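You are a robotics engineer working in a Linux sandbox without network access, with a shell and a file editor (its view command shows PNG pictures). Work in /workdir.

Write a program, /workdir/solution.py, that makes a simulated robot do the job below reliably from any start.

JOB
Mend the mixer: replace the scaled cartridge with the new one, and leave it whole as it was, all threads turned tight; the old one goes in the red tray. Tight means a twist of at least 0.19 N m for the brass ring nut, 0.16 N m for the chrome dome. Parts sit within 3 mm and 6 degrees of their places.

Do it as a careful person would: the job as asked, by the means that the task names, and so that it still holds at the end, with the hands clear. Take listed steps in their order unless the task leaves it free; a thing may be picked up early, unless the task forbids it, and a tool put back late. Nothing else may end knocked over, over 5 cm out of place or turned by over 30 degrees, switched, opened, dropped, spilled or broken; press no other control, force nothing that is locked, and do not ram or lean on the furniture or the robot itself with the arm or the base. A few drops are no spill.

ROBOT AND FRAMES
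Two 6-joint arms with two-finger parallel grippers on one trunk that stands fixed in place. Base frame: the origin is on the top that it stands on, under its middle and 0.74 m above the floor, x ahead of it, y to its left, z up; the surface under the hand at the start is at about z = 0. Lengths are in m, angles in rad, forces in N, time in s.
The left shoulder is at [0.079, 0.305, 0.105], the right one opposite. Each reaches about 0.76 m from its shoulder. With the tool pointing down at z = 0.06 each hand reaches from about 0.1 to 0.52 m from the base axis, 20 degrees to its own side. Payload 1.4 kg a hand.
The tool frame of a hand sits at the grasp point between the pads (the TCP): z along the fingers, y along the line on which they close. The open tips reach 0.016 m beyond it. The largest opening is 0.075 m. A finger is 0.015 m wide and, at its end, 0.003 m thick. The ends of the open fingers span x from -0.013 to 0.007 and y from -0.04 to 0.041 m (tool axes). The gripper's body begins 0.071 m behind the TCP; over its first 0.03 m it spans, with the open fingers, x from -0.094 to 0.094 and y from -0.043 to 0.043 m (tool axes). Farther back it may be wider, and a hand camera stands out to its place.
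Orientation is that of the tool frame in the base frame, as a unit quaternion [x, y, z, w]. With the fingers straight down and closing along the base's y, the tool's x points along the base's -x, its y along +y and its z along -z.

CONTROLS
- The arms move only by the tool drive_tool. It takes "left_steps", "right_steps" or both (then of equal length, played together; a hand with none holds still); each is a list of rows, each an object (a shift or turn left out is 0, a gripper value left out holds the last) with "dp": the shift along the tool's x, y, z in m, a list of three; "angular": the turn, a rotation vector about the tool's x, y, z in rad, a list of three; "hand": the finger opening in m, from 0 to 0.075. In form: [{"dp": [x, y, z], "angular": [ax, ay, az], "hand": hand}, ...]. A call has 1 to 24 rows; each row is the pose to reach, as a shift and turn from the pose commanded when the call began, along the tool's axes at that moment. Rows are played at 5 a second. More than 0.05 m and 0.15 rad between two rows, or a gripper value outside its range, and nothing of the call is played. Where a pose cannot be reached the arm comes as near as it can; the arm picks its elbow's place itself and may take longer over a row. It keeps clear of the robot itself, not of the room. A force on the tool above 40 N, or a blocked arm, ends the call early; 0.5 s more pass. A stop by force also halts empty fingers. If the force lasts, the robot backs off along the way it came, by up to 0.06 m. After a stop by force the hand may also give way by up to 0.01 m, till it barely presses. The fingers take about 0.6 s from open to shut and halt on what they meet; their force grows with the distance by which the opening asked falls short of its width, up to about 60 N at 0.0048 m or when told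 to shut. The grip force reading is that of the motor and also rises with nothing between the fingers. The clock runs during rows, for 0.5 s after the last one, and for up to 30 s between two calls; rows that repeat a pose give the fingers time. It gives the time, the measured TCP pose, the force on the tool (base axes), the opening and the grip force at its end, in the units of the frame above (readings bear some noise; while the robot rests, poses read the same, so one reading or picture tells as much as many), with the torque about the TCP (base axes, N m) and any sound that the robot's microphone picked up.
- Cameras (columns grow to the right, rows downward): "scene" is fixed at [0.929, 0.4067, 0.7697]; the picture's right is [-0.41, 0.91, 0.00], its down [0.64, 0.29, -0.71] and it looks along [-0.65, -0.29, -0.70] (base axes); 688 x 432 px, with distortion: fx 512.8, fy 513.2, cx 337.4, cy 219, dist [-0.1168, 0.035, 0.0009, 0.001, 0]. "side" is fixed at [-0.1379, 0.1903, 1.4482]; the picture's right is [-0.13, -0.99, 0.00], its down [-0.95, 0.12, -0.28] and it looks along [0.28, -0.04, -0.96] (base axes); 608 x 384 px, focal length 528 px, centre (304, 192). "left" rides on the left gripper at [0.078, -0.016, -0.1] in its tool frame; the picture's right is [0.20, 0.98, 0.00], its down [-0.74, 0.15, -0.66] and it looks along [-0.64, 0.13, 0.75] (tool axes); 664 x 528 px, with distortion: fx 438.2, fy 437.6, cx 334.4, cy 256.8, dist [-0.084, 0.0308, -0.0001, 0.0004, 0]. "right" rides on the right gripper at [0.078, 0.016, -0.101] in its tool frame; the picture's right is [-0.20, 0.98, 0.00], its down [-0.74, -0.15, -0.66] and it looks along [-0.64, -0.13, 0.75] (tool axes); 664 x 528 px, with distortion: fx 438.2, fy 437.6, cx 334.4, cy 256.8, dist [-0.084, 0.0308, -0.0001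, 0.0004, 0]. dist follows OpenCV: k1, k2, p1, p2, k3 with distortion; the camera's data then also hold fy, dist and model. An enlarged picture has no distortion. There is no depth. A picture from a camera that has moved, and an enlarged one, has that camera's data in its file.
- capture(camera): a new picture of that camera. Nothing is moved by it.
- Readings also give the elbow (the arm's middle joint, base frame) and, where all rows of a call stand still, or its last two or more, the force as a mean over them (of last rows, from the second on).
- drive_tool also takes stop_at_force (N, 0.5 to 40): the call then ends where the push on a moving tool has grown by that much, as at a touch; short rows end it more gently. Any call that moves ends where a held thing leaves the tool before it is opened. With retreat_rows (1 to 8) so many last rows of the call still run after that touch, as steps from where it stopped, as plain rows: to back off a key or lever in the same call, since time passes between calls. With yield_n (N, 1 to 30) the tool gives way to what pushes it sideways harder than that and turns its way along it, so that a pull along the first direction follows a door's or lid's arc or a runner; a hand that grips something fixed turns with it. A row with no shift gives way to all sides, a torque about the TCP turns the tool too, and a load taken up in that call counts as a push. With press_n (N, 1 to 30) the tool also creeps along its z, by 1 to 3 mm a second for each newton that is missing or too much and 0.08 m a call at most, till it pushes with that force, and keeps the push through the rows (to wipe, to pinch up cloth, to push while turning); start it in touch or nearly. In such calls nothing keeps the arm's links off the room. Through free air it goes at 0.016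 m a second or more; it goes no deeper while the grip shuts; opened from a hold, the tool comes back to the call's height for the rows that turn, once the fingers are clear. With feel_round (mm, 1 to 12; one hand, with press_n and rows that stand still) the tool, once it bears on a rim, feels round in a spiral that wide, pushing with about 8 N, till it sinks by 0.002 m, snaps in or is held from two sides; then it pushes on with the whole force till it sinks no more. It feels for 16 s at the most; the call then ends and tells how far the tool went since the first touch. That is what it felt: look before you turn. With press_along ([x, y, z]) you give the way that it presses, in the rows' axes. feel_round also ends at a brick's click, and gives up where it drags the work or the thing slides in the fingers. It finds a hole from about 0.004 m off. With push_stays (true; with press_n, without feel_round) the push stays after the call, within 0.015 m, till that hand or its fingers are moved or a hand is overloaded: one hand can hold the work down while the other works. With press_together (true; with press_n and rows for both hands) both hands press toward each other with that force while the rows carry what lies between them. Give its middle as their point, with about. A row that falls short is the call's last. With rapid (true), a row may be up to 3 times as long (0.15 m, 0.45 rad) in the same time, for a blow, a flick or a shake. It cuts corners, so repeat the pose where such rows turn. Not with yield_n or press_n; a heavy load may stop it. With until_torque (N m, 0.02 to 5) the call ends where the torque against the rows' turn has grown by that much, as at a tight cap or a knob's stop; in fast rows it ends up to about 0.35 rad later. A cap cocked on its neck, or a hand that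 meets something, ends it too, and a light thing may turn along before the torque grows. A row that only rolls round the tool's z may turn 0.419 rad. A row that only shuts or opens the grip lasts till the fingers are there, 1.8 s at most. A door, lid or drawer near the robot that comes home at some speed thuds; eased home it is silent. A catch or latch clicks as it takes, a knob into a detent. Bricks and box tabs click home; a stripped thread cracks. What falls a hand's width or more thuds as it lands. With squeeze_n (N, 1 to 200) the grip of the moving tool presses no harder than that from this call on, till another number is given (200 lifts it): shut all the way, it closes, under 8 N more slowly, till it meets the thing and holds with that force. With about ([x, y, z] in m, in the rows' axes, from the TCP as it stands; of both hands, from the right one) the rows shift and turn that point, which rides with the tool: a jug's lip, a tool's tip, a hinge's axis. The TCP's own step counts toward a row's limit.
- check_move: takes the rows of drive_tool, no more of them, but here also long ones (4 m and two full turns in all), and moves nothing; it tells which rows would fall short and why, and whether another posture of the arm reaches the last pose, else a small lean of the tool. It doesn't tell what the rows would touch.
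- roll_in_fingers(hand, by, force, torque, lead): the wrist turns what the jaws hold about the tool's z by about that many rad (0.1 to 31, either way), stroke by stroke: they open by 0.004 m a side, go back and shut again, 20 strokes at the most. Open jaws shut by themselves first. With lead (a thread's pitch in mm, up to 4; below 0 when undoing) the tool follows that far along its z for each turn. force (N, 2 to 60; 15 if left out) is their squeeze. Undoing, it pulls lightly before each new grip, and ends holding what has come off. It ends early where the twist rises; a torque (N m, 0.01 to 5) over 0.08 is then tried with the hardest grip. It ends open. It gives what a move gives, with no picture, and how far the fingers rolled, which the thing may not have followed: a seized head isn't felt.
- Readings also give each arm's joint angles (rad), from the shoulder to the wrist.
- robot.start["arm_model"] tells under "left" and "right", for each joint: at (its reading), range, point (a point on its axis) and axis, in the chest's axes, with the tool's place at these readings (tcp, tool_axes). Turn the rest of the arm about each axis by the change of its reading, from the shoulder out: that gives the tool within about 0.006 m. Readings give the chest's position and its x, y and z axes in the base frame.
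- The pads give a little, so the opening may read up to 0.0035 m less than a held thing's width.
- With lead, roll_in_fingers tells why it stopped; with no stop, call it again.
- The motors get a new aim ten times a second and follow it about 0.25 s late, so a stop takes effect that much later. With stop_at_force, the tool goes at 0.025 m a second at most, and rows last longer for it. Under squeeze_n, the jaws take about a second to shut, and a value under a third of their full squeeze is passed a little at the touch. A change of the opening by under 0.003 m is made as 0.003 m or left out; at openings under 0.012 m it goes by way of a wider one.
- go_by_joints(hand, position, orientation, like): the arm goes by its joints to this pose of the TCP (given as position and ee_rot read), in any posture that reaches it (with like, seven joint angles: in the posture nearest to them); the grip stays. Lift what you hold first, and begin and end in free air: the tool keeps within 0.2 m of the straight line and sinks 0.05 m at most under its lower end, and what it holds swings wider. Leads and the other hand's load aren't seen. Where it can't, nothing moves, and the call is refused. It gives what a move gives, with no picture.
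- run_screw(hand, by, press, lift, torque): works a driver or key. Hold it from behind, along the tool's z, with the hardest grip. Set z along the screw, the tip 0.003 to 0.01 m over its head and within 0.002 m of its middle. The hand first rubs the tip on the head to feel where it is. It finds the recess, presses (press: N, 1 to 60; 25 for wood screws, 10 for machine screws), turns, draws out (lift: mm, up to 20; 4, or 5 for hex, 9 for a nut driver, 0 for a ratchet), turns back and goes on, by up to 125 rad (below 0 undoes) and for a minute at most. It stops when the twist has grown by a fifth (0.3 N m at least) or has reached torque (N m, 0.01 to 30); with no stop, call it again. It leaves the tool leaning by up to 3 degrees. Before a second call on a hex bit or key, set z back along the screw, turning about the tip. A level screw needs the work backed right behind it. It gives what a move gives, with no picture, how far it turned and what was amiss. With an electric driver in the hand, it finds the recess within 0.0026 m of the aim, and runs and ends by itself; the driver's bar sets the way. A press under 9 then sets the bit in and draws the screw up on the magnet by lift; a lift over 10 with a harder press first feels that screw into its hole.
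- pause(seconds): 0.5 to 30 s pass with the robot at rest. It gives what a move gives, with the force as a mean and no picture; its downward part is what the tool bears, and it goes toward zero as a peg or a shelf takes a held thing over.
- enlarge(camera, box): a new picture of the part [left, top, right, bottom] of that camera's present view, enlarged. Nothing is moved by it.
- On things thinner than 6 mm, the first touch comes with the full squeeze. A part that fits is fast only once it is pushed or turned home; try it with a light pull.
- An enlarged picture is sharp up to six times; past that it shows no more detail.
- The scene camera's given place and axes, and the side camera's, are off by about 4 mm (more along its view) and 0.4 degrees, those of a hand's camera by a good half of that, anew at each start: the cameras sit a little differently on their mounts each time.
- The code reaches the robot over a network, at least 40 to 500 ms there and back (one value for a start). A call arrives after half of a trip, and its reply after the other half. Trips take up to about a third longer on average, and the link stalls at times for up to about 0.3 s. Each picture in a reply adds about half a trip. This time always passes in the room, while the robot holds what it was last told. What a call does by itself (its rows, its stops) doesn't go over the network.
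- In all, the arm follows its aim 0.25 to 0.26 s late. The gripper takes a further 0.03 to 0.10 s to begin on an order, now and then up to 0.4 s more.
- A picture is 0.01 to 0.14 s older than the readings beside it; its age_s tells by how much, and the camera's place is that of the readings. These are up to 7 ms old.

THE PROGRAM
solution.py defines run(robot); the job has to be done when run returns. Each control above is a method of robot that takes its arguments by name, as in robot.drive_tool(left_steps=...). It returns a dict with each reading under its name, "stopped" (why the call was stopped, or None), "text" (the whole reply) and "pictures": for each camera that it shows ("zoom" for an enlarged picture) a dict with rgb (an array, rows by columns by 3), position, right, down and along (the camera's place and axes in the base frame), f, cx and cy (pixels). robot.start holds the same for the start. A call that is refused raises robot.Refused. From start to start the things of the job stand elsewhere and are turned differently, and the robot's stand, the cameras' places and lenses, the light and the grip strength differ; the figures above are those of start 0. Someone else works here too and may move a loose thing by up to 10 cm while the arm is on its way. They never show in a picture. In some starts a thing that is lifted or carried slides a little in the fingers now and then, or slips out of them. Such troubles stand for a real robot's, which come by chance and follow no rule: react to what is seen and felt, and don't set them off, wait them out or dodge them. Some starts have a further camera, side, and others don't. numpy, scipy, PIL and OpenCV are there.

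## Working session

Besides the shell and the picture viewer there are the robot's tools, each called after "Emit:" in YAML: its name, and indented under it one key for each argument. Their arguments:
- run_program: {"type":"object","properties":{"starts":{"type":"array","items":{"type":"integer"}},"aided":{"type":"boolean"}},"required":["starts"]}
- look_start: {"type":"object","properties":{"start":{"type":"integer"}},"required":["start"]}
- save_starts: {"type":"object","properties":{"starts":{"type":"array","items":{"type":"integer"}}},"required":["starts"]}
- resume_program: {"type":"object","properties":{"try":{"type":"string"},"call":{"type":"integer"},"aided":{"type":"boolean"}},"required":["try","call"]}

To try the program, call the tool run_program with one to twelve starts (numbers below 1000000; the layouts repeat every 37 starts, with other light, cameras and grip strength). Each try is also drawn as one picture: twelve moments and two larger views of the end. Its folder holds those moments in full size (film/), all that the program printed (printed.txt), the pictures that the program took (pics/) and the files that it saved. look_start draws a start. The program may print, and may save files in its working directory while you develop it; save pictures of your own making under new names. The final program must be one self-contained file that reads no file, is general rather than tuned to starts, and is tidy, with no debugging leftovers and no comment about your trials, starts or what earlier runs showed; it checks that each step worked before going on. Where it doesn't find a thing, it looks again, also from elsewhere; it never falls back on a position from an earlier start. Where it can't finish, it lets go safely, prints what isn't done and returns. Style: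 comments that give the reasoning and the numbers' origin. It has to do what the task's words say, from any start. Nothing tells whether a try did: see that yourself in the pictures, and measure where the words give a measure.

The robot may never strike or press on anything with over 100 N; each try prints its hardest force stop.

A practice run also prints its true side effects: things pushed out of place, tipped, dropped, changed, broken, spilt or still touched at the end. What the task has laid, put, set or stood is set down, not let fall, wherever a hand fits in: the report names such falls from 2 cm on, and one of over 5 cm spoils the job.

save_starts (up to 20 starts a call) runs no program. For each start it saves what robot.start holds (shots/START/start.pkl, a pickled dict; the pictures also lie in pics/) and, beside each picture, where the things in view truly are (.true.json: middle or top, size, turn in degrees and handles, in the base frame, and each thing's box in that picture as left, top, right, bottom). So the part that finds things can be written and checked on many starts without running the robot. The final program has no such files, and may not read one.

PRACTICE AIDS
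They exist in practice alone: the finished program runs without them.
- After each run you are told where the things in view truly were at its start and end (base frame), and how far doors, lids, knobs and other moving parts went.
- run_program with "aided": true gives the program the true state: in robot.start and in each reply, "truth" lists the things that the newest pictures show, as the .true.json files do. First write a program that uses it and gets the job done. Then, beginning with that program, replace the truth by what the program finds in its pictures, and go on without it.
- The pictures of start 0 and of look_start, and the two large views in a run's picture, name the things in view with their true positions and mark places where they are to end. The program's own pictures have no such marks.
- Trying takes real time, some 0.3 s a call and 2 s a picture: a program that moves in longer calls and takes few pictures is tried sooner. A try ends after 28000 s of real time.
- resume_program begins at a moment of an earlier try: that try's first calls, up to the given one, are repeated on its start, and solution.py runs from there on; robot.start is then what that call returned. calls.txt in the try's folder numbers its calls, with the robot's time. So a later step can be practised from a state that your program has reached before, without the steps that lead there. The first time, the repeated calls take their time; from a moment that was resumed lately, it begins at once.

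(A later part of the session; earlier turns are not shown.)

```bash
cd /workdir; cat src/p1*.py
```

```text
"""Mend the mixer: swap its scaled cartridge for the new one and put it together again.

The left hand does all the work, guided by its own camera.  The joint readings are some
degrees off, so the arm is first calibrated against the board and the mixer's base plate.
After that each part is measured in a picture right before it is gripped, and once more in
the fingers before it is fitted.  Lengths are in m, angles in rad, unless said otherwise.
"""
import copy
import math
from contextlib import suppress
from functools import cached_property, lru_cache
from itertools import islice

import cv2
import numpy as np
from scipy.spatial import ConvexHull
from scipy.spatial.transform import Rotation

MM = 1e-3
UP = np.array([0.0, 0.0, 1.0])


class GiveUp(Exception):
    """The job cannot go on."""


class Mishap(Exception):
    """A step went wrong, but may be tried again."""


# ---------------------------------------------------------------------------- geometry

def unit(v):
    v = np.asarray(v, float)
    return v / (np.linalg.norm(v, axis=-1, keepdims=True) + 1e-12)


def wrap(angle, period=2 * math.pi):
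    return (angle + period / 2) % period - period / 2


def turn(vector):
    """Rotation matrix of a rotation vector."""
    return cv2.Rodrigues(np.asarray(vector, float))[0]


def rotvec(matrix):
    return Rotation.from_matrix(matrix).as_rotvec()


def heading(yaw):
    return np.array([math.cos(yaw), math.sin(yaw), 0.0])


def gap(a, b):
    """Distance between two points, seen from above."""
    return math.hypot(a[0] - b[0], a[1] - b[1])


class Pose:
    """A rigid placement: position p and rotation matrix R."""

    def __init__(self, p=(0, 0, 0), R=None):
        self.p = np.array(p, float)
        self.R = np.eye(3) if R is None else np.array(R, float)

    def __matmul__(self, other):
        return Pose(self.p + self.R @ other.p, self.R @ other.R)

    def __call__(self, points):
        return np.asarray(points, float) @ self.R.T + self.p

    def inv(self):
        return Pose(-self.R.T @ self.p, self.R.T)

    def shifted(self, by):
        return Pose(self.p + by, self.R)

    def raised(self, by):
        return self.shifted(by * UP)

    def turned(self, vector, about=None):
        """Turned by a rotation vector about a point (its own origin if none is given)."""
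        about = self.p if about is None else about
        R = turn(vector)
        return Pose(about + R @ (self.p - about), R @ self.R)

    def toward(self, other, share):
        return Pose(self.p + share * (other.p - self.p),
                    turn(share * rotvec(other.R @ self.R.T)) @ self.R)

    def offset(self, other):
        """Distance and angle to another pose."""
        return np.linalg.norm(other.p - self.p), np.linalg.norm(rotvec(other.R @ self.R.T))

    @property
    def yaw(self):
        return math.atan2(self.R[1, 0], self.R[0, 0])

    @property
    def tilt(self):
        return math.acos(np.clip(self.R[2, 2], -1, 1))


def standing(p, yaw=0.0):
    return Pose(p, turn(yaw * UP))


def pointing_down(p, yaw, lean=0.0):
    """Tool pose with the fingers down, leaning toward `yaw`, the way its camera then looks."""
    return Pose(p, turn(yaw * UP) @ turn([0, -lean, 0]) @ np.diag([-1.0, 1.0, -1.0]))


def box(x, y, z):
    """Corners of the box with these ranges."""
    return np.array([(a, b, c) for a in x for b in y for c in z], float)


def grid(*ranges):
    """All combinations of the values in these ranges, one a row."""
    return np.stack(np.meshgrid(*ranges, indexing='ij'), -1).reshape(-1, len(ranges))


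def lathe(*profile, sides=48):
    """Points of a body of revolution, from (radius, height) pairs."""
    angles = np.arange(sides) * 2 * math.pi / sides
    return np.array([(r * math.cos(a), r * math.sin(a), z) for r, z in profile for a in angles])


def along_lines(corners, step, closed=False):
    """Points spaced along a chain of straight lines, and their tangents."""
    corners = np.array(corners, float)
    points, tangents = [], []
    for a, b in zip(corners, np.roll(corners, -1, 0) if closed else corners[1:]):
        count = math.ceil(np.linalg.norm(b - a) / step)
        points.append(a + np.outer((np.arange(count) + 0.5) / count, b - a))
        tangents.append(np.tile((b - a) / count, (count, 1)))
    return np.concatenate(points), np.concatenate(tangents)


class Solid:
    """Convex hull of some points, for tests of what hides or touches what."""

    def __init__(self, points):
        self.hull = ConvexHull(points)
        planes = np.unique(np.round(self.hull.equations, 5), axis=0)
        self.normals, self.levels = planes[:, :3], planes[:, 3]

    def edges(self):
        """Each edge's two ends, and the normals of the two faces that meet in it."""
        hull = self.hull
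        for face, neighbours in enumerate(hull.neighbors):
            for k, other in enumerate(neighbours):
                normals = hull.equations[[face, other], :3]
                if other > face and normals[0] @ normals[1] < 0.9999:
                    yield hull.points[np.delete(hull.simplices[face], k)], normals

    def distance(self, points):
        """A lower bound of each point's distance; negative inside."""
        return (points @ self.normals.T + self.levels).max(1)

    def span(self, eye, points, grown=0.0):
        """Where each line of sight enters and leaves the solid, grown by that much all round."""
        outside = self.normals @ eye + self.levels - grown
        rate = (points - eye) @ self.normals.T
        with np.errstate(divide='ignore', invalid='ignore'):
            crossing = -outside / rate
        return (np.where(rate < 0, crossing, 0.0).max(1, initial=0.0),
                np.where(rate >= 0, crossing, 1.0).min(1, initial=1.0))

    def hides(self, eye, points, grown=0.0):
        return np.less(*self.span(eye, points, grown))


class Shape:
    """A rigid thing made of convex solids, with rings marked on it and maybe a bore.  Given in mm."""

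    def __init__(self, *solids, rings=(), bore=None):
        self.solids = [Solid(np.array(points) * MM) for points in solids]
        self.bore = None if bore is None else Solid(bore * MM)
        self.rings = [np.array(ring) * MM for ring in rings]
        self.corners = np.concatenate([s.hull.points[s.hull.vertices] for s in self.solids])
        self.bounds = Solid(box(*zip(self.corners.min(0), self.corners.max(0))))

    @cached_property
    def edges(self):
        """Short pieces of all edges: middle, vector, and the normals to both sides."""
        lines = [(*along_lines(ends, 1.5 * MM), normals)
                 for solid in self.solids for ends, normals in solid.edges()]
        lines += [(*along_lines(ring, 1.5 * MM, True), np.array([UP, UP])) for ring in self.rings]
        return (np.concatenate([points for points, _, _ in lines]),
                np.concatenate([vectors for _, vectors, _ in lines]),
                np.concatenate([np.tile(normals, (len(points), 1, 1)) for points, _, normals in lines]))

    @cached_property
    def probes(self):
        """Points some 6 mm apart along the edges, for tests of clearance."""
        points = np.r_[self.corners, self.edges[0]]
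        return points[np.unique(np.round(points / (6 * MM)), axis=0, return_index=True)[1]]

    def hides(self, eye, points, grown=0.0):
        hidden = self.bounds.hides(eye, points, grown)
        hidden[hidden] = np.any([solid.hides(eye, points[hidden], grown) for solid in self.solids], 0)
        return hidden

    def distance(self, points, most=0.05):
        """How near the nearest of the points comes, if nearer than `most`."""
        near = self.bounds.distance(points) < most
        return min(solid.distance(points[near]).min(initial=most) for solid in self.solids)

    def outline(self, eye):
        """The pieces that show as edges from there: silhouettes, sharp creases and rings."""
        points, vectors, normals = self.edges
        facing = np.einsum('nik,nk->ni', normals, eye - points) > 0
        bend = (normals[:, 0] * normals[:, 1]).sum(1)
        shown = (facing[:, 0] != facing[:, 1]) | (facing[:, 0] & (bend < 0.8)) | (bend == 1)
        points, vectors = points[shown], vectors[shown]
        enter, leave = np.stack([solid.span(eye, points, -0.15 * MM) for solid in self.solids], 1)
        hidden = enter < leave
        if self.bore:
            hollow = self.bore.span(eye, points, 0.15 * MM)
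            hidden &= (enter < hollow[0]) | (leave > hollow[1])
        return points[~hidden.any(0)], vectors[~hidden.any(0)]


# ---------------------------------------------------------------------------- the arm

TIP = 16.5 * MM     # how far the finger tips reach past the TCP
OPEN = 0.075

# One finger, in mm and tool axes, y counted outward from its pad.  Traced in the hand
# camera's pictures: the outer front edge, and the pad's tip and slanting back edge.
FINGER_OUTER = np.array([(6.4, 3.4, 13.1), (6.8, 7.7, -12.8), (6.9, 23.2, -50.2)]) * MM
FINGER_INNER = np.array([(6.2, 0.0, 13.8), (-7.1, 0.0, 13.9), (-50.0, 2.2, -36.5)]) * MM


@lru_cache(maxsize=None)
def hand_shape(opening_mm, with_camera=False):
    """Fingers, their brackets, the gripper's plate and motor, and the camera on its stalk.

    In mm and tool axes, as traced in enlarged side views of the hand.
    """
    waist = [(7, 0, -13), (7, 7.7, -13), (-30, 0, -13), (-30, 7.7, -13)]
    end = waist + box((-7, 6.5), (0, 3.4), (14,)).tolist()
    root = waist + box((-62, 7), (1, 23), (-50,)).tolist()
    bracket = box((-92, 8), (0, 24), (-72, -48))
    solids = [(np.array(piece) + [0, opening_mm / 2, 0]) * [1, side, 1]
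              for side in (-1, 1) for piece in (end, root, bracket)]
    solids += [box((-94, 14), (-45, 45), (-84, -66)), box((-92, -12), (-32, 32), (-160, -84))]
    if with_camera:
        solids.append(np.r_[box((-12,), (-3, 3), (-113, -107)), box((74, 98), (-29, -5), (-122, -98))])
    return Shape(*solids)


# The arm's foot is a post on a plate, about its first joint; the controller sees their hull.
FOOT_HULL = Solid(np.r_[box((-36, 36), (-100, 100), (0, 5)), lathe((33, 62), sides=16)] * MM)


class Kinematics:
    """Forward and inverse kinematics of the six moving joints, from the robot's arm model."""

    def __init__(self, start, side):
        model = start['arm_model'][side]
        chest = Pose(start['chest position'], np.array(start['chest axes']).T)
        self.moving = [i for i, (low, high) in enumerate(model['range']) if high > low]
        self.home = np.array(model['at'])[self.moving]
        self.limits = np.array(model['range'])[self.moving]
        self.points = chest(np.array(model['point'])[self.moving])
        self.axes = unit(np.array(model['axis'])[self.moving] @ chest.R.T)
        self.tool = chest @ Pose(model['tcp'], turn(rotvec(np.array(model['tool_axes']).T)))

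    def forward(self, q):
        """Tool pose, and a point and the direction of each joint's axis."""
        R, shift = np.eye(3), np.zeros(3)
        points, axes = np.empty((6, 3)), np.empty((6, 3))
        for i in range(6):
            points[i], axes[i] = R @ self.points[i] + shift, R @ self.axes[i]
            R = R @ turn(self.axes[i] * (q[i] - self.home[i]))
            shift = points[i] - R @ self.points[i]
        return Pose(shift, R) @ self.tool, points, axes

    def inverse(self, goal, seed):
        """Joint angles near the seed that give this pose, limits aside; None if there are none."""
        q = np.array(seed, float)
        for _ in range(30):
            pose, points, axes = self.forward(q)
            error = np.r_[goal.p - pose.p, rotvec(goal.R @ pose.R.T)]
            if np.abs(error).max() < 1e-5:
                return q
            jacobian = np.r_[np.cross(axes, pose.p - points).T, axes.T]
            step = np.linalg.solve(jacobian.T @ jacobian + 1e-6 * np.eye(6), jacobian.T @ error)
            q += step * min(1.0, 0.5 / np.abs(step).max())
        return None

    def room(self, q):
        """How far each joint is from its nearer limit."""
        return np.minimum(q - self.limits[:, 0], self.limits[:, 1] - q)

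    def weight(self, q):
        """Gravity torque on each joint.  Rough link masses (kg) do: the sag per N m is fitted."""
        pose, at, axes = self.forward(q)
        centres = np.array([(at[1] + at[2]) / 2, (at[2] + at[3]) / 2, (at[3] + at[4]) / 2,
                            at[5], pose([-0.045, 0, -0.09])])
        loads = np.outer([1.4, 1.0, 0.5, 0.4, 0.8], -9.81 * UP)
        moments = np.cross(centres[None] - at[:, None], loads[None])
        return (np.einsum('jk,jlk->jl', axes, moments) * np.triu(np.ones((6, 5)), -1)).sum(1)


class Arm:
    """One arm, moved in true poses: each is turned into readings through the error model.

    The model (`errors`) holds each joint's offset, sag per N m and play, a shift and turn of
    the hand on the wrist, the height and tilt of the arm's foot, and a stretch of the space.
    """
    OFFSET, SAG, PLAY = slice(0, 6), slice(6, 12), slice(12, 18)
    HAND_SHIFT, HAND_TURN, FOOT, STRETCH = slice(18, 21), slice(21, 24), slice(24, 27), slice(27, 36)
    PITCH = 3           # the wrist joint that limits how high the hand can point straight down
    SPARE = 0.08        # kept from each joint's limit: the controller keeps 0.035, friction takes 0.03
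    ROW = 0.04, 0.13    # longest row used, a little under the 0.05 m and 0.15 rad allowed

    def __init__(self, robot, side):
        self.robot, self.side = robot, side
        self.kin = Kinematics(robot.start, side)
        self.errors = np.zeros(36)
        self.given_mount = self.kin.tool.inv() @ camera_pose(robot.start['pictures'][side])
        self.mount, self.white = self.given_mount, np.ones(3)
        self.heard = ''
        self.take(robot.start)
        self.aim = self.read        # the pose that the next rows count from

    def locate(self, read, angles):
        q = self.kin.inverse(read, angles)
        self.read, self.q = read, angles if q is None else q

    def take(self, reply):
        side = self.side
        axes = Rotation.from_quat(reply[side + '_ee_rot']).as_matrix()
        self.locate(Pose(reply[side + '_position'], axes),
                    np.array(reply[side + '_joint angles'])[self.kin.moving])
        self.width = reply[side + '_width']
        self.force = np.array(reply.get(side + '_mean force', reply[side + '_ft_force']))
        self.torque = np.array(reply[side + '_wrist_torque'])
        self.stopped = reply.get('stopped') or ('out of reach' in reply.get('text', '') and 'out of reach')
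        self.heard += str(reply.get('heard') or '')

    def frames(self):
        """The foot's and the hand's errors as poses, and the stretch as a matrix."""
        height, roll, pitch = self.errors[self.FOOT]
        return (Pose(height * UP, turn([roll, pitch, 0])),
                Pose(self.errors[self.HAND_SHIFT], turn(self.errors[self.HAND_TURN])),
                np.eye(3) + self.errors[self.STRETCH].reshape(3, 3))
< truncated lines 352-374 >
...             np.kron(np.eye(6)[:3], (tool.p - self.kin.tool.p)[:, None])]

    @property
    def pose(self):
        """Where the tool truly is."""
        return self.pose_at(self.q)

    @property
    def goal(self):
        """Where the tool is told to be; it differs from `pose` while the hand presses."""
        return self.pose_at(self.kin.inverse(self.aim, self.q))

    def joints_for(self, pose, seed=None):
        """Readings at which the tool truly has this pose, limits aside."""
        foot, hand, stretch = self.frames()
        pose = Pose(self.kin.tool.p + np.linalg.solve(stretch, pose.p - self.kin.tool.p), pose.R)
        bent = self.kin.inverse(foot.inv() @ pose @ hand.inv(),
                                self.kin.home if seed is None else seed)
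        if bent is None:
            return None
        return bent - self.bend(bent - self.bend(bent - self.errors[self.OFFSET]))

    def room(self, pose):
        """How far the joints stay from their limits at this pose; below 0 it is out of reach."""
        q = self.joints_for(pose)
        return -1.0 if q is None else self.kin.room(q).min()

    def clearance(self, q, tool, hand):
        """How far the hand keeps from the arm's own foot, shoulder and upper arm (70 mm thick).

        The calibration leaves the foot's place open, but the TCP reads within a few mm of it.
        """
        read, at, _ = self.kin.forward(q)
        points = Pose(read.p, tool.R)(hand.probes)
        rods = np.r_[np.linspace(at[0], at[1], 4), np.linspace(at[1], at[2], 14)]
        return min(np.linalg.norm(points[:, None] - rods, axis=2).min() - 35 * MM,
                   FOOT_HULL.distance(points - at[0] * [1, 1, 0]).min() + 5 * MM)

    def allows(self, *poses):
        """Whether the controller would take the tool from where it is through these poses."""
        rows = [self.row(self.kin.forward(self.joints_for(pose))[0]) for pose in poses]
        return 'fall short' not in self.robot.check_move(**{self.side + '_steps': rows})['text']

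    def bearing(self, point):
        """Direction from the shoulder to a point."""
        away = point - self.kin.points[0]
        return math.atan2(away[1], away[0])

    def leaned(self, pose):
        """The pose, leaned outward about the TCP just as far as the wrist needs."""
        across = np.cross(heading(self.bearing(pose.p)), UP)
        q = None
        for _ in range(12):
            q = self.joints_for(pose, q)
            short = 0.1 if q is None else self.SPARE - self.kin.room(q)[self.PITCH]
            if short < 0.002:
                break
            pose = pose.turned(across * min(0.6 * short, 0.15))
        return pose

    def row(self, read):
        """The row that takes the tool to a pose, given as it would read."""
        step = self.aim.inv() @ read
        return {'dp': step.p.tolist(), 'angular': rotvec(step.R).tolist()}

    def play(self, joints, **options):
        """Drive through these readings, one row each; False if the robot stopped on the way."""
        if any(q is None or self.kin.room(q).min() < -0.25 for q in joints):
            raise Mishap('a move is out of reach')
        poses = [self.kin.forward(np.clip(q, *self.kin.limits.T))[0] for q in joints]
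        for first in range(0, len(poses), 24):
            rows = [self.row(pose) for pose in poses[first:first + 24]]
            try:
                self.take(self.robot.drive_tool(**{self.side + '_steps': rows}, **options))
            except self.robot.Refused as refusal:
                raise Mishap(f'a move was refused: {refusal}') from refusal
            self.aim = self.read if self.stopped else poses[first:first + 24][-1]
            if self.stopped:
                return False
        return True

    def follow(self, path, pace=ROW, rest=1, **options):
        """Drive along path(0..1), a curve of true poses, in rows no longer than `pace`."""
        probes = [path(share) for share in np.linspace(0, 1, 9)]
        longest = np.max([a.offset(b) for a, b in zip(probes, probes[1:])], axis=0)
        count = max(1, math.ceil(8 * (longest / pace).max() - 0.01))
        joints = [self.q]
        for i in range(count):
            joints.append(self.joints_for(path((i + 1) / count), joints[-1]))
        return self.play(joints[1:] + joints[-1:] * rest, **options)

    def push(self, goal, step=2 * MM, rest=2, **options):
        """A slow straight move that may end in contact; the soft joints then do the pressing."""
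        start = self.goal
        return self.follow(lambda share: start.toward(goal, share), (step, 0.03), rest, **options)

    def press(self, goal, give, stage=3 * MM):
        """Push toward a goal in stages, till the tool lags by `give`; returns how far it is short.

        The force reading holds too much friction to stop on, but the lag tells: 1 mm is 3 N.
        """
        start, self.heard = self.goal, ''
        way, count = unit(goal.p - start.p), max(1, math.ceil(start.offset(goal)[0] / stage))
        for i in range(count):
            went = self.push(start.toward(goal, (i + 1) / count), rest=1)
            if not went or (self.goal.p - self.pose.p) @ way > give or 'snap' in self.heard:
                break
        return (goal.p - self.pose.p) @ way

    def ease(self):
        """Stop pushing or pulling, so that the hand stays put when the fingers open."""
        self.push(self.pose, rest=1)

    def arrived(self, unhindered):
        """After a move through free air, count on from the measured pose, so errors don't add."""
        if not unhindered:
            raise Mishap(f'a move ended early: {self.stopped}')
        self.aim = self.read

    def move(self, goal, step=0.03, **options):
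        """A straight move through free air, leaning where the wrist needs it."""
        start, goal = self.goal, self.leaned(goal)
        self.arrived(self.follow(lambda share: self.leaned(start.toward(goal, share)),
                                 (step, 0.1), **options))

    def settle(self, goal, within=0.6 * MM):
        """Move to a pose and make up for the joints' friction, which leaves the tool short."""
        goal = self.leaned(goal)
        for _ in range(4):
            self.move(goal, step=0.01)
            distance, angle = self.pose.offset(goal)
            if distance < within and angle < 0.012:
                break

    def swing(self, q):
        """Go to a posture by the joints, the fingers lifted so as not to dip on the way."""
        start = self.kin.inverse(self.aim, self.q)
        floor = min(self.pose.p[2], self.pose_at(q).p[2], 0.23) - 2 * MM
        for lift in np.arange(0, 1, 0.1):
            def path(share):
                bow = np.eye(6)[self.PITCH] * lift * math.sin(math.pi * share)
                return self.pose_at(start + share * (q - start) - bow)
            if all(path(share).p[2] > floor for share in np.linspace(0, 1, 13)):
                break
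        self.arrived(self.follow(path, (0.035, 0.12), rest=2))

    def fingers(self, width, squeeze=200):
        """Open or shut the fingers where the hand is; returns the opening reached."""
        rows = [{'hand': float(width)}] * 4
        self.take(self.robot.drive_tool(**{self.side + '_steps': rows}, squeeze_n=squeeze))
        if self.stopped:
            self.aim = self.read
        return self.width

    def look(self, at=None, radius=0.0):
        """A picture from the hand camera: all of it, or enlarged round a ball at that place."""
        if at is None:
            picture = self.robot.capture(camera=self.side)['pictures'][self.side]
        else:
            reply = self.robot.enlarge(camera=self.side, box=self.window(at, radius))
            picture = reply['pictures']['zoom']
        # The arm may have crept on since its last reading; the picture's own pose tells.
        self.locate(camera_pose(picture) @ self.given_mount.inv(), self.q)
        return View(picture, self)

    def window(self, at, radius):
        lens = self.robot.start['pictures'][self.side]
        size = np.array(lens['rgb'].shape[1::-1])
        x, y, depth = (self.pose @ self.mount).inv()(at)
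        depth = max(depth, 0.05)
        half = np.clip(lens['f'] * radius / depth / size[1], 0.1, 0.5) * size
        middle = np.array([lens['cx'], lens['cy']]) + lens['f'] * np.array([x, y]) / depth
        middle = np.clip(middle, half, size - half)
        return [int(round(v)) for v in np.r_[middle - half, middle + half]]


# ---------------------------------------------------------------------------- pictures

def camera_pose(picture):
    axes = np.array([picture['right'], picture['down'], picture['along']]).T
    return Pose(picture['position'], turn(rotvec(axes)))


class View:
    """A picture from the hand camera, with the state of the arm that took it."""

    def __init__(self, picture, arm):
        self.rgb = np.asarray(picture['rgb'])
        self.size = np.array(self.rgb.shape[1::-1])
        self.focal = np.array([picture['f'], picture.get('fy', picture['f'])], float)
        self.centre = np.array([picture['cx'], picture['cy']], float)
        self.distortion = np.array(picture.get('dist', np.zeros(5)), float)
        self.arm, self.q, self.width = arm, arm.q, arm.width
        self.tool, self.slack = arm.pose, np.zeros(6)
        self.hand = hand_shape(round(arm.width / MM))

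    @property
    def camera(self):
        return self.tool @ self.arm.mount

    def smooth(self, sigma=0.8):
        return cv2.GaussianBlur((self.rgb / self.arm.white).astype(np.float32), (0, 0), sigma)

    @cached_property
    def off_green(self):
        """Zero on the board, lit or shaded (red 0.8, blue 0.98 of green); higher elsewhere."""
        return self.smooth() @ np.float32([1.25, -2.0, 1.02])

    @cached_property
    def tones(self):
        """The picture on a scale on which shaded edges count nearly as much as lit ones."""
        return np.log(self.smooth() + 25)

    @cached_property
    def grain(self):
        """At each pixel the edge's direction, as cosine and sine of twice its angle.

        The length is near 1 on any clear edge, so strong edges don't outvote faint ones.
        """
        gx, gy = (cv2.Sobel(self.tones, -1, dx, 1 - dx, scale=1 / 8) for dx in (1, 0))
        xx, yy, xy = (gx * gx).sum(2), (gy * gy).sum(2), (gx * gy).sum(2)
        return np.dstack([xx - yy, 2 * xy]) / (xx + yy + np.float32(0.04 ** 2))[..., None]

    @cached_property
    def busy(self):
        """How dense the edges are round each pixel, from 0 on a plain surface up to 1."""
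        return cv2.GaussianBlur((np.linalg.norm(self.grain, axis=2) > 0.6).astype(np.float32), (0, 0), 6)

    @cached_property
    def colours(self):
        """Masks by hue.  As log(G/R), log(B/G) the board measures 0.23, -0.02, the table 0, 0,
        the plate 0.08, 0.08, the tray -0.8, -0.1, a cartridge 0.7, 0.5 and brass -0.2, -0.5."""
        red, green, blue = np.log(self.smooth(1.5) + 4).transpose(2, 0, 1)
        a, b = green - red, blue - green
        masks = {'green': (a - b > 0.13) & (a > 0.11) & (a < 0.38) & (b < 0.1) & (b > -0.18),
                 'red': (a < -0.4) & (b > 0.5 * a),
                 'blue': (a > 0.25) & (b > 0.22),
                 'brass': (a < -0.03) & (a > -0.5) & (b < -0.25)}
        return {name: cv2.medianBlur(mask.astype(np.uint8), 5) for name, mask in masks.items()}

    def distort(self, flat):
        x, y = flat[..., 0], flat[..., 1]
        k1, k2, p1, p2 = self.distortion[:4]
        r2 = np.minimum(x * x + y * y, 2.0)
        radial = 1 + k1 * r2 + k2 * r2 * r2
        return np.stack([x * radial + 2 * p1 * x * y + p2 * (r2 + 2 * x * x),
                         y * radial + 2 * p2 * x * y + p1 * (r2 + 2 * y * y)], -1)

    def project(self, points):
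        local = self.camera.inv()(points)
        return self.centre + self.focal * self.distort(local[..., :2] / np.maximum(local[..., 2:], 1e-3))

    def rays(self, pixels):
        flat = bent = (pixels - self.centre) / self.focal
        for _ in range(4):
            flat = flat + bent - self.distort(flat)
        return np.c_[flat, np.ones(len(flat))] @ self.camera.R.T

    def on_level(self, pixels, z):
        rays, eye = self.rays(pixels), self.camera.p
        return eye + rays * ((z - eye[2]) / np.minimum(rays[:, 2], -0.05))[:, None]

    def sample(self, image, pixels):
        """Interpolated values of an image at any array of pixels."""
        flat = pixels.reshape(-1, 2).astype(np.float32)
        padded = np.r_[flat, np.zeros((512 - len(flat) % 512, 2), np.float32)]
        values = cv2.remap(image, padded.reshape(-1, 512, 2), None, cv2.INTER_LINEAR,
                           borderMode=cv2.BORDER_REPLICATE)
        return values.reshape(-1, *image.shape[2:])[:len(flat)].reshape(
            pixels.shape[:-1] + image.shape[2:])

    def framed(self, pixels, margin=3):
        return ((pixels > margin) & (pixels < self.size - 1 - margin)).all(-1)

    def sees(self, points, margin=3, clear=1.5 * MM):
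        """Which points are in the picture, and not behind the hand itself."""
        seen = self.framed(self.project(points), margin) & (self.camera.inv()(points)[:, 2] > 0.03)
        return seen & ~self.hand.hides(self.arm.mount.p, self.tool.inv()(points), clear)

    def across(self, points, tangents):
        """Pixels of edge points, and the edges' unit normals in the picture."""
        pixels = self.project(points)
        along = unit(self.project(points + 0.2 * MM * unit(tangents)) - pixels)
        return pixels, np.stack([along[..., 1], -along[..., 0]], -1)

    def slopes(self, points, normals):
        """How far each pixel moves along its normal, per m that its point moves."""
        moved = self.project(points[:, None] + 0.1 * MM * np.eye(3))
        return np.einsum('nik,nk->ni', moved - self.project(points)[:, None], normals) / (0.1 * MM)

    def profiles(self, image, pixels, normals, reach, breadth=2):
        """The image's rise per pixel across each edge, at steps of half a pixel."""
        steps = np.arange(-reach - 1, reach + 1.01, 0.5)
        along = np.stack([-normals[:, 1], normals[:, 0]], -1)
        grid = (pixels[:, None, None] + steps[:, None, None] * normals[:, None, None]
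                + np.arange(-breadth, breadth + 1)[:, None] * along[:, None, None])
        values = self.sample(image, grid).mean(2)
        return steps[1:-1], values[:, 2:] - values[:, :-2]


def best_peaks(steps, rises, merit):
    """For each profile the peak of highest merit: its place, to a part of a pixel, and height."""
    peaks = (rises[:, 1:-1] >= rises[:, 2:]) & (rises[:, 1:-1] >= rises[:, :-2])
    index = np.argmax(peaks * merit[:, 1:-1], 1) + 1
    rows = np.arange(len(index))
    before, top, after = (rises[rows, index + i] for i in (-1, 0, 1))
    between = (steps[1] - steps[0]) / 2 * np.clip((before - after) / np.minimum(before - 2 * top + after, -1e-6), -1, 1)
    return steps[index] + between, top * peaks[rows, index - 1]
```

```bash
cd /workdir; sed -n 350,376p src/p1_base.py; cat src/p2*.py src/p3*.py
```

```text
                Pose(self.errors[self.HAND_SHIFT], turn(self.errors[self.HAND_TURN])),
                np.eye(3) + self.errors[self.STRETCH].reshape(3, 3))

    def loads(self, q):
        """What offset, sag and play are multiplied by; a tenth of a N m takes up the play."""
        weight = self.kin.weight(q)
        return np.array([np.ones(6), weight, np.tanh(weight / 0.1)])

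    def bend(self, q):
        return (self.errors[:18].reshape(3, 6) * self.loads(q)).sum(0)

    def pose_at(self, q):
        foot, hand, stretch = self.frames()
        pose = foot @ self.kin.forward(q + self.bend(q))[0] @ hand
        return Pose(self.kin.tool.p + stretch @ (pose.p - self.kin.tool.p), pose.R)

    def twists(self, q):
        """How the hand moves with each of the errors: (shift at the origin, turn), one a row."""
        tool, points, axes = self.kin.forward(q + self.bend(q))
        joints = np.c_[np.cross(points, axes), axes]
        return np.r_[(self.loads(q)[:, :, None] * joints).reshape(18, 6),
                     np.c_[tool.R.T, np.zeros((3, 3))],
                     np.c_[np.cross(tool.p, tool.R.T), tool.R.T],
                     np.eye(6)[2:5],
                     np.kron(np.eye(6)[:3], (tool.p - self.kin.tool.p)[:, None])]

    @property


# ---------------------------------------------------------------------------- where to look from

def postures(arm, toward, count, seed):
    """Random postures (as joint readings) with the hand over the table in a given direction."""
    rng = np.random.default_rng(seed)
    kin = arm.kin
    middle = np.array([kin.home[0] + arm.bearing(kin.tool.p) - toward, 0.0, 1.7, 1.25, math.pi / 2, 0.0])
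    spread = np.array([0.7, 0.7, 0.6, 0.25, 0.7, 1.95])
    return middle + spread * rng.uniform(-1, 1, (count, 6))


def foresee(arm, joints, points, allowed, margin=25):
    """The postures whose tool pose is allowed, and which of the points each would show."""
    view = View(arm.robot.start['pictures'][arm.side], arm)
    kept, shown = [], []
    for q in joints[arm.kin.room(joints).min(1) > arm.SPARE]:
        view.tool = arm.pose_at(q)
        if allowed(view.tool):
            steep = unit(view.camera.p - points)[:, 2] > 0.55
            kept.append(q)
            shown.append(view.sees(points, margin, 3 * MM) & steep)
    return np.array(kept).reshape(-1, 6), np.array(shown).reshape(-1, len(points))


def covering(joints, shown, count):
    """A few postures that between them show as many of the points as they can."""
    worth, chosen = np.ones(shown.shape[1]), []
    for _ in range(min(count, len(joints))):
        best = np.argmax(shown @ worth)
        chosen.append(joints[best])
        worth[shown[best]] *= 0.2
    return chosen


def spread_out(joints, traits, count):
    """Postures whose traits are as unlike each other as possible."""
    apart, chosen = np.linalg.norm(traits - traits.sum(0) / max(len(traits), 1), axis=1), []
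    for _ in range(min(count, len(joints))):
        best = np.argmax(apart)
        distance = np.linalg.norm(traits - traits[best], axis=1)
        apart = np.minimum(apart, distance) if chosen else distance
        chosen.append(joints[best])
    return chosen


def tour(start, joints):
    """The postures in an order that makes for short moves."""
    left, order = list(joints), []
    while left:
        start = left.pop(int(np.argmin([np.linalg.norm(q - start) for q in left])))
        order.append(start)
    return order


# ---------------------------------------------------------------------------- calibration

def robust_weights(residuals, scale):
    """Cauchy weights: a residual of several times the scale hardly counts."""
    return 1 / (1 + (residuals / scale) ** 2) / scale ** 2


def fit_mount(arm, views):
    """Find where the camera truly sits on the hand, from the outline of the open fingers.

    The fingers stay put in all pictures while the background changes, so the mean picture
    shows them dark on an even ground.
    """
    view = copy.copy(views[0])
    view.tool, arm.mount = Pose(), arm.given_mount
    light = np.mean([np.log(v.smooth().mean(2) + 10) for v in views], 0)
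    points, tangents = [], []
    for side in (-1, 1):
        for line, sense in ((FINGER_OUTER, 1), (FINGER_INNER, -1)):
            p, t = along_lines((line + [0, view.width / 2, 0]) * [1, side, 1], 2.5 * MM)
            points.append(p)
            tangents.append(t * side * sense)
    points, tangents = np.concatenate(points), np.concatenate(tangents)
    normals = view.across(points, tangents)[1]
    steps = np.arange(-8, 8.1) * MM
    shifts = grid(steps, steps, 1.5 * steps[::2]) @ arm.mount.R.T
    pixels = view.project(points + shifts[:, None])
    contrast = view.sample(light, pixels + 3 * normals) - view.sample(light, pixels - 3 * normals)
    shift = shifts[np.argmax(np.minimum(contrast, 0.4).mean(1))]
    for reach in (5, 3, 2, 2):
        pixels, normals = view.across(points + shift, tangents)
        steps, rises = view.profiles(light, pixels, normals, reach)
        offsets, heights = best_peaks(steps, rises, rises)
        slopes = view.slopes(points + shift, normals)
        weighted = slopes.T * robust_weights(offsets, reach / 3) * (heights > 0.02)
        shift = shift + np.linalg.solve(weighted @ slopes + np.eye(3), weighted @ offsets)
    if np.median(np.abs(offsets)) > 1:
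        raise GiveUp('the fingers are not seen clearly enough to calibrate the camera')
    arm.mount = arm.given_mount.shifted(-shift)
    # The fingers are a neutral grey, which tells the colour of the light.
    faces = view.project(grid([6.5 * MM], [-1, 1], np.arange(-45, -20) * MM)
                         * [1, view.width / 2 + 5 * MM, 1] + shift)
    grey = np.sum([v.sample(v.rgb, faces).mean(0) for v in views], 0)
    arm.white = grey / grey.mean()


class Plan:
    """The table seen from above, as a map of cells, from some pictures."""
    CELL = 4 * MM

    def __init__(self, views, middle, reach, level, relief=None):
        steps = np.arange(-reach, reach, self.CELL)
        self.cells = grid(middle[0] + steps, middle[1] + steps, [level])
        if relief:
            self.cells[:, 2] += relief(self.cells)
        self.views, self.shape = views, (len(steps), len(steps))
        self.seen = np.array([view.sees(self.cells) for view in views])

    def share(self, colour):
        """In what share of the pictures that show a cell it has this colour."""
        hits = [view.sample(view.colours[colour], view.project(self.cells)) for view in self.views]
        return (hits * self.seen).sum(0) / np.maximum(self.seen.sum(0), 1)

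    def busy(self, unseen):
        """How dense the edges are at each cell, in the picture that shows it plainest."""
        values = [view.sample(view.busy, view.project(self.cells)) for view in self.views]
        return np.where(self.seen.any(0), np.where(self.seen, values, 1).min(0), unseen)

    def blobs(self, evidence):
        """The middles of the patches where the evidence is above zero, the weightiest first."""
        evidence = cv2.GaussianBlur(evidence.reshape(self.shape).astype(np.float32), (0, 0), 1.5)
        count, labels = cv2.connectedComponents((evidence > 0).astype(np.uint8))
        weights = [(evidence * (labels == label)).ravel() for label in range(1, count)]
        return [(w.sum(), w @ self.cells / w.sum()) for w in sorted(weights, key=lambda w: -w.sum())]

    def rectangle(self, evidence, size):
        """Pose of the rectangle that covers the most evidence, and that sum over its area."""
        evidence = (evidence * self.seen.any(0)).reshape(self.shape).astype(np.float32)
        half = math.ceil(math.hypot(*size) / 2 / self.CELL)
        steps = np.arange(-half, half + 1) * self.CELL
        best = None, -1.0
        for yaw in np.radians(np.arange(0, 180, 2)):
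            inset = np.array(size) / 2 - np.abs(grid(steps, steps) @ turn(yaw * UP)[:2, :2])
            kernel = np.clip(inset.min(1) / self.CELL + 0.5, 0, 1).reshape(len(steps), -1)
            sums = cv2.filter2D(evidence, -1, kernel / kernel.sum(), borderType=cv2.BORDER_CONSTANT)
            if sums.max() > best[1]:
                best = standing(self.cells[sums.argmax()] * [1, 1, 0], yaw), sums.max()
        return best


class Landmark:
    """A flat rectangle of known size and height whose edges the arm is calibrated against."""

    def __init__(self, size, level, green_inside, pose):
        self.size, self.level, self.green_inside, self.pose = size, level, green_inside, pose
        corners = np.array([(1, 1, 0), (-1, 1, 0), (-1, -1, 0), (1, -1, 0)]) * [*size, 0] / 2
        self.points, tangents = along_lines(corners + level * UP, sum(size) / 90, closed=True)
        self.tangents = -tangents

    def covers(self, points, margin=0.0):
        return (np.abs(self.pose.inv()(points)[:, :2]) < np.array(self.size) / 2 + margin).all(1)

    def edges(self, view, reach, others):
        """Outline points, their normals in the picture, and how far off the edge is found."""
        points = self.pose(self.points)
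        shown = view.sees(points, -reach if reach > 15 else reach + 3, 0 if reach > 15 else 3 * MM)
        for other in others:
            shown &= ~other.hides(view.camera.p, points, 2 * MM)
        pixels, normals = view.across(points[shown], self.tangents[shown] @ self.pose.R.T)
        if reach > 15:
            # Far from the fit, the board's edge is where the last green ends, going outward.
            steps, rises = view.profiles(-view.colours['green'].astype(np.float32), pixels, normals, reach, 1)
            offsets, heights = best_peaks(steps, rises, (rises > 0.3) * (steps + reach + 1))
            found = heights > 0.3
            found &= view.sees(view.on_level(pixels + (offsets + 4)[:, None] * normals, self.level), 5, 3 * MM)
        else:
            steps, rises = view.profiles(view.off_green, pixels, normals, reach, 3)
            if self.green_inside:
                # The wooden rim gives a second rise farther out: take the first clear one.
                merit = (rises > 0.45 * rises.max(1, keepdims=True)) * (reach + 1 - steps)
            else:
                rises = -rises
                merit = rises
            offsets, heights = best_peaks(steps, rises, merit)
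            found = heights > 2.0
        return points[shown][found], normals[found], offsets[found], shown.sum()


# What each of the arm's errors is expected to be at most, as a standard deviation.
ERROR_SPREAD = np.r_[np.radians([0.01, 3, 3, 3, 3, 3]), np.radians([0.001, 0.1, 0.3, 0.4, 0.8, 0.3]),
                     [0.003] * 6, [2 * MM] * 3, np.radians([0.3] * 3),
                     4 * MM, np.radians([0.5, 1.2]), [0.007] * 9]
SLACK = np.radians([0.08] * 6)


def calibrate(arm, views, landmarks, reaches, others=()):
    """Fit the arm's errors and the landmarks' places so that all pictures agree (Gauss-Newton).

    Each picture also gets a little slack of its own in each joint, for what the model lacks.
    """
    own = len(arm.errors)
    first_view = own + 3 * len(landmarks)
    spread = np.r_[ERROR_SPREAD, np.ones(first_view - own), np.tile(SLACK, len(views))]
    for reach in reaches:
        rows, misses, tried = [], [], 0
        for i, view in enumerate(views):
            twists = arm.twists(view.q + view.slack)
            for k, landmark in enumerate(landmarks):
                points, normals, offsets, count = landmark.edges(view, reach, others)
                slopes = view.slopes(points, normals)
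                row = np.zeros((len(points), len(spread)))
                row[:, :own] = -np.c_[slopes, np.cross(points, slopes)] @ twists.T
                row[:, own + 3 * k:][:, :3] = np.c_[slopes[:, :2], np.cross(points - landmark.pose.p, slopes)[:, 2]]
                row[:, first_view + 6 * i:][:, :6] = row[:, :6]
                rows.append(row)
                misses.append(offsets)
                tried += count
        rows, misses = np.concatenate(rows), np.concatenate(misses)
        now = np.concatenate([arm.errors, np.zeros(first_view - own), *[v.slack for v in views]])
        step = np.zeros(len(spread))
        for scale in np.geomspace(reach / 2, max(reach / 12, 0.7), 6):
            # Neighbouring points share their errors, so each counts for a fraction only.
            weighted = rows.T * robust_weights(misses - rows @ step, scale) / 4
            step = np.linalg.solve(weighted @ rows + np.diag(spread ** -2), weighted @ misses - now / spread ** 2)
        arm.errors = arm.errors + step[:own]
        for landmark, (x, y, yaw) in zip(landmarks, step[own:first_view].reshape(-1, 3)):
            landmark.pose = landmark.pose.turned(yaw * UP).shifted([x, y, 0])
        for view, slack in zip(views, step[first_view:].reshape(-1, 6)):
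            view.slack = view.slack + slack
            view.tool = arm.pose_at(view.q + view.slack)
    return np.sum(np.abs(misses - rows @ step) < 1.0) / max(tried, 1)


BOARD_SIZE, BOARD_TOP = (0.5978, 0.2578), 10 * MM
PLATE_SIZE, PLATE_TOP = (0.16, 0.12), 22.7 * MM
```

```bash
cd /workdir; cat src/p4*.py
```

```text
# ---------------------------------------------------------------------------- the parts

# Outlines in mm as measured in the hand camera's pictures.  Each part's origin is at the bottom
# of its axis; the spout and the lever's handle point along +x, the cartridge's rib along +y.
CARTRIDGE_BODY = [lathe((16.6, 0), (17.8, 1.2), (17.8, 35.5)), lathe((12.2, 35.5), (12.2, 54.5), (11, 57))]
STEM = box((-4.5, 4.5), (-4.5, 4.5), (57, 73))
HANDLE = np.concatenate([np.r_[box((x,), (-10.3, 10.3), (under, top - 1.5)), box((x,), (-9.2, 9.2), (top,))]
                         for x, under, top in ((15, 14, 24.2), (93.5, 28, 31.5))])
SOLIDS = {
    'mixer': [box((-80, 80), (-60, 60), (10, 22.7)), lathe((27.4, 22.7), (27.4, 27.8)),
              lathe((23, 27.8), (23, 118)),
              np.r_[box((15,), (-14.4, 14.4), (42, 67.6)), box((114.4,), (-14.4, 14.4), (75, 86.6))]],
    'cartridge': [*CARTRIDGE_BODY, STEM],
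    'nut': [lathe((18.8, 0), (20, 0.8), (20, 6)), lathe((18, 6), (18, 18))],
    'dome': [lathe((23.5, 0), (23.5, 12.5), (19.5, 15.5), (13.7, 16.8))],
    'lever': [lathe((21, 0), (22.4, 2), (22.5, 20), (21.2, 22.2), (16.4, 24.5), (5, 26.4)), HANDLE],
}
RINGS = {'mixer': [lathe((20, 118))], 'cartridge': [], 'nut': [lathe((13.5, 0)), lathe((12.8, 18))],
         'dome': [lathe((21.3, 0)), lathe((13.7, 16.8))],
         'lever': [lathe((6.5, 0)), *[lathe((2, 26.5), sides=16) + [0, y, 0] for y in (-3.2, 3.2)]]}
BORES = {'nut': lathe((13.5, -1), (12.8, 19)), 'dome': lathe((21.3, -1), (21.3, 11.2), (13.7, 16.9))}
# Height of each part's bottom above the table when it is home in the mixer.
SEATS = {'mixer': 0.0, 'cartridge': 76.5, 'nut': 112.0, 'dome': 118.0, 'lever': 136.0}
TRAY_SIZE, TRAY_FLOOR, TRAY_RIM = (0.13, 0.10), 14 * MM, 35 * MM

ROUND_CARTRIDGE = Shape(*CARTRIDGE_BODY, lathe((5.3, 57), (5.3, 73), sides=24))
TRAY = Shape(*[box((s * 62, s * 65), (-50, 50), (10, 35)) for s in (-1, 1)],
             *[box((-65, 65), (s * 47, s * 50), (10, 35)) for s in (-1, 1)])
TRAY_HULL = Solid(TRAY.corners)


@lru_cache(maxsize=None)
def assembly(*kinds):
    """The shape of some parts as they sit together; the first of them gives the origin."""
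    def placed(table):
        return [points + (SEATS[kind] - SEATS[kinds[0]]) * UP for kind in kinds for points in table[kind]]
    return Shape(*placed(SOLIDS), rings=placed(RINGS), bore=BORES.get(kinds[0]))


class Thing:
    """A shape at a place."""

    def __init__(self, name, shape, pose=None):
        self.name, self.shape, self.pose = name, shape, pose

    def hides(self, eye, points, grown=0.0):
        local = self.pose.inv()
        return self.shape.hides(local(eye), local(points), grown)

    def distance(self, other):
        """Clearance to another thing, or 0.05 m if it is at least that."""
        relative = self.pose.inv() @ other.pose
        return min(self.shape.distance(relative(other.shape.probes)),
                   other.shape.distance(relative.inv()(self.shape.probes)))

    @property
    def heights(self):
        z = self.pose(self.shape.corners)[:, 2]
        return z.min(), z.max()


# ---------------------------------------------------------------------------- measuring parts

def expected_edges(view, shape, pose, others, spacing):
    """Points about `spacing` pixels apart on the edges that the shape would show there."""
    eye = view.camera.p
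    points, vectors = shape.outline(pose.inv()(eye))
    points, vectors = pose(points), vectors @ pose.R.T
    lengths = np.linalg.norm(view.project(points + vectors / 2) - view.project(points - vectors / 2), axis=1)
    reached = np.cumsum(lengths * view.framed(view.project(points)))
    marks = np.arange(spacing / 2, reached.max(initial=0), spacing)
    piece = np.searchsorted(reached, marks)
    vectors = vectors[piece]
    points = points[piece] + vectors * (0.5 - (reached[piece] - marks) / lengths[piece])[:, None]
    shown = view.sees(points, 5, 0.5 * MM)
    for other in others:
        shown &= ~other.hides(eye, points, -0.3 * MM)
    return points[shown], vectors[shown]


def doubled(normals):
    """Directions in the form in which `View.grain` holds them."""
    return np.c_[normals[:, 0] ** 2 - normals[:, 1] ** 2, 2 * normals[:, 0] * normals[:, 1]]


def agreement(view, field, points, tangents, shifts):
    """For each shift of the points: how many lie on edges that run their way (less those across)."""
    pixels = view.project(points + shifts[:, None])
    way = doubled(view.across(points, tangents)[1])
    return ((view.sample(field, pixels) * way).sum(2) * view.framed(pixels)).sum(1)


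def scan(views, shape, poses, shifts, step, others=()):
    """Try every pose with every shift; for each pose its score and best shift, best first."""
    scores, counts = np.zeros((len(poses), len(shifts))), np.zeros(len(poses))
    for view in views:
        per_m = view.focal[0] / np.linalg.norm(poses[0].p - view.camera.p)
        field = cv2.GaussianBlur(view.grain, (0, 0), max(0.4 * step * per_m, 0.5))
        for i, pose in enumerate(poses):
            points, tangents = expected_edges(view, shape, pose, others, 3 * MM * per_m)
            scores[i] += agreement(view, field, points, tangents, shifts)
            counts[i] += len(points)
    scores /= counts[:, None] + 10
    return sorted(((row.max(), pose.shifted(shifts[row.argmax()])) for row, pose in zip(scores, poses)),
                  key=lambda entry: -entry[0])


def sweep(views, shape, poses, middle, reach, rise, step=3 * MM):
    """Like `scan`, for very many poses round one middle, shifted that far aside and in height.

    Seen from afar a shift only moves the outline across the picture, so many shifts look alike.
    """
    steps = np.arange(-round(reach / step), round(reach / step) + 1) * step
    shifts, looks = grid(steps, steps, steps[np.abs(steps) < rise + step / 2]), []
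    for view in views:
        per_m = view.focal[0] / np.linalg.norm(middle - view.camera.p)
        moves = (view.project(middle + shifts) - view.project(middle)) / (0.7 * step * per_m)
        moves, which = np.unique(np.round(moves), axis=0, return_inverse=True)
        field = cv2.GaussianBlur(view.grain, (0, 0), 0.4 * step * per_m)
        field[[0, -1]] = field[:, [0, -1]] = 0
        looks.append((view, per_m, field, moves * 0.7 * step * per_m, which.ravel()))
    found = []
    for pose in poses:
        scores, count = np.zeros(len(shifts)), 0
        for view, per_m, field, moves, which in looks:
            points, tangents = expected_edges(view, shape, pose, (), 4 * MM * per_m)
            pixels, normals = view.across(points, tangents)
            scores += np.einsum('snk,nk->s', view.sample(field, pixels + moves[:, None]), doubled(normals))[which]
            count += len(points)
        # Where the pictures leave the height open, the least change of it wins.
        scores = scores / (count + 30) - 0.02 * np.abs(shifts[:, 2]) / rise
        found.append((scores.max(), pose.shifted(shifts[scores.argmax()])))
    return sorted(found, key=lambda entry: -entry[0])


def level_shifts(reach, step):
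    steps = np.arange(-round(reach / step), round(reach / step) + 1) * step
    return grid(steps, steps, [0.0])


def level_freedom(shift, rise, yaw):
    """The ways in which a resting thing's pose is unsure, as `refine` takes them."""
    return np.diag([shift, shift, rise, 0.003, 0.003, yaw])


def refine(views, shape, pose, freedom, others=(), reaches=(2.5 * MM, 1.5 * MM, 0.8 * MM, 0.8 * MM)):
    """Pull a pose onto the nearest edges in the pictures (Gauss-Newton, robustly weighted).

    Each row of `freedom` is one way in which it may move: a shift and turn of one standard
    deviation.  Returns the pose, and the share of its edges that the pictures bear out.
    """
    moved = np.zeros(len(freedom))
    for reach in reaches:
        rows, misses, scales, tried = [], [], [], 0
        for view in views:
            per_m = view.focal[0] / np.linalg.norm(pose.p - view.camera.p)
            points, tangents = expected_edges(view, shape, pose, others, max(3, 0.8 * MM * per_m))
            pixels, normals = view.across(points, tangents)
            span = max(2, round(reach * per_m))
            steps, rises = view.profiles(view.tones, pixels, normals, span)
            rises = np.linalg.norm(rises, axis=2)
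            offsets, heights = best_peaks(steps, rises, np.sqrt(rises) * np.exp(-(steps / span) ** 2))
            found = heights > 0.025
            slopes = view.slopes(points, normals)
            rows.append(np.c_[slopes, np.cross(points - pose.p, slopes)][found] @ freedom.T)
            misses.append(offsets[found])
            scales.append(np.full(found.sum(), max(0.6, span / 5)))
            tried += len(points)
        rows, misses, scales = map(np.concatenate, (rows, misses, scales))
        step = np.zeros(len(freedom))
        for widen in (3, 2, 1, 1):
            weighted = rows.T * robust_weights(misses - rows @ step, widen * scales) / 4
            step = np.linalg.solve(weighted @ rows + np.eye(len(step)), weighted @ misses - moved)
        twist, moved = step @ freedom, moved + step
        pose = pose.turned(twist[3:]).shifted(twist[:3])
    return pose, np.sum(np.abs(misses - rows @ step) < 1.5 * scales) / (tried + 20)


def match(views, shape, pose, others):
    """Fit a rough pose to pictures from several sides; returns it, and how well the edges agree.

    The calibration leaves such pictures some mm apart, so each is first slid onto the outline.
    """
    slid = [copy.copy(view) for view in views]
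    for reach, step in np.array([(5, 1.2), (3, 0.8), (2.5, 0.5), (1, 0.35)]) * MM:
        fits = [scan([view], shape, [pose], level_shifts(reach, step) @ view.camera.R.T, step, others)[0]
                for view in slid]
        for view, (_, own) in zip(slid, fits):
            view.tool = view.tool.shifted(pose.p - own.p)
        if reach > 1 * MM:
            pose = refine(slid, shape, pose, np.diag([3 * MM] * 3 + [0.12] * 3), others, [2.5 * step] * 2)[0]
    middle = np.mean([view.tool.p - moved.tool.p for view, moved in zip(views, slid)], 0)
    return pose.shifted(middle), np.mean([score for score, _ in fits])
```

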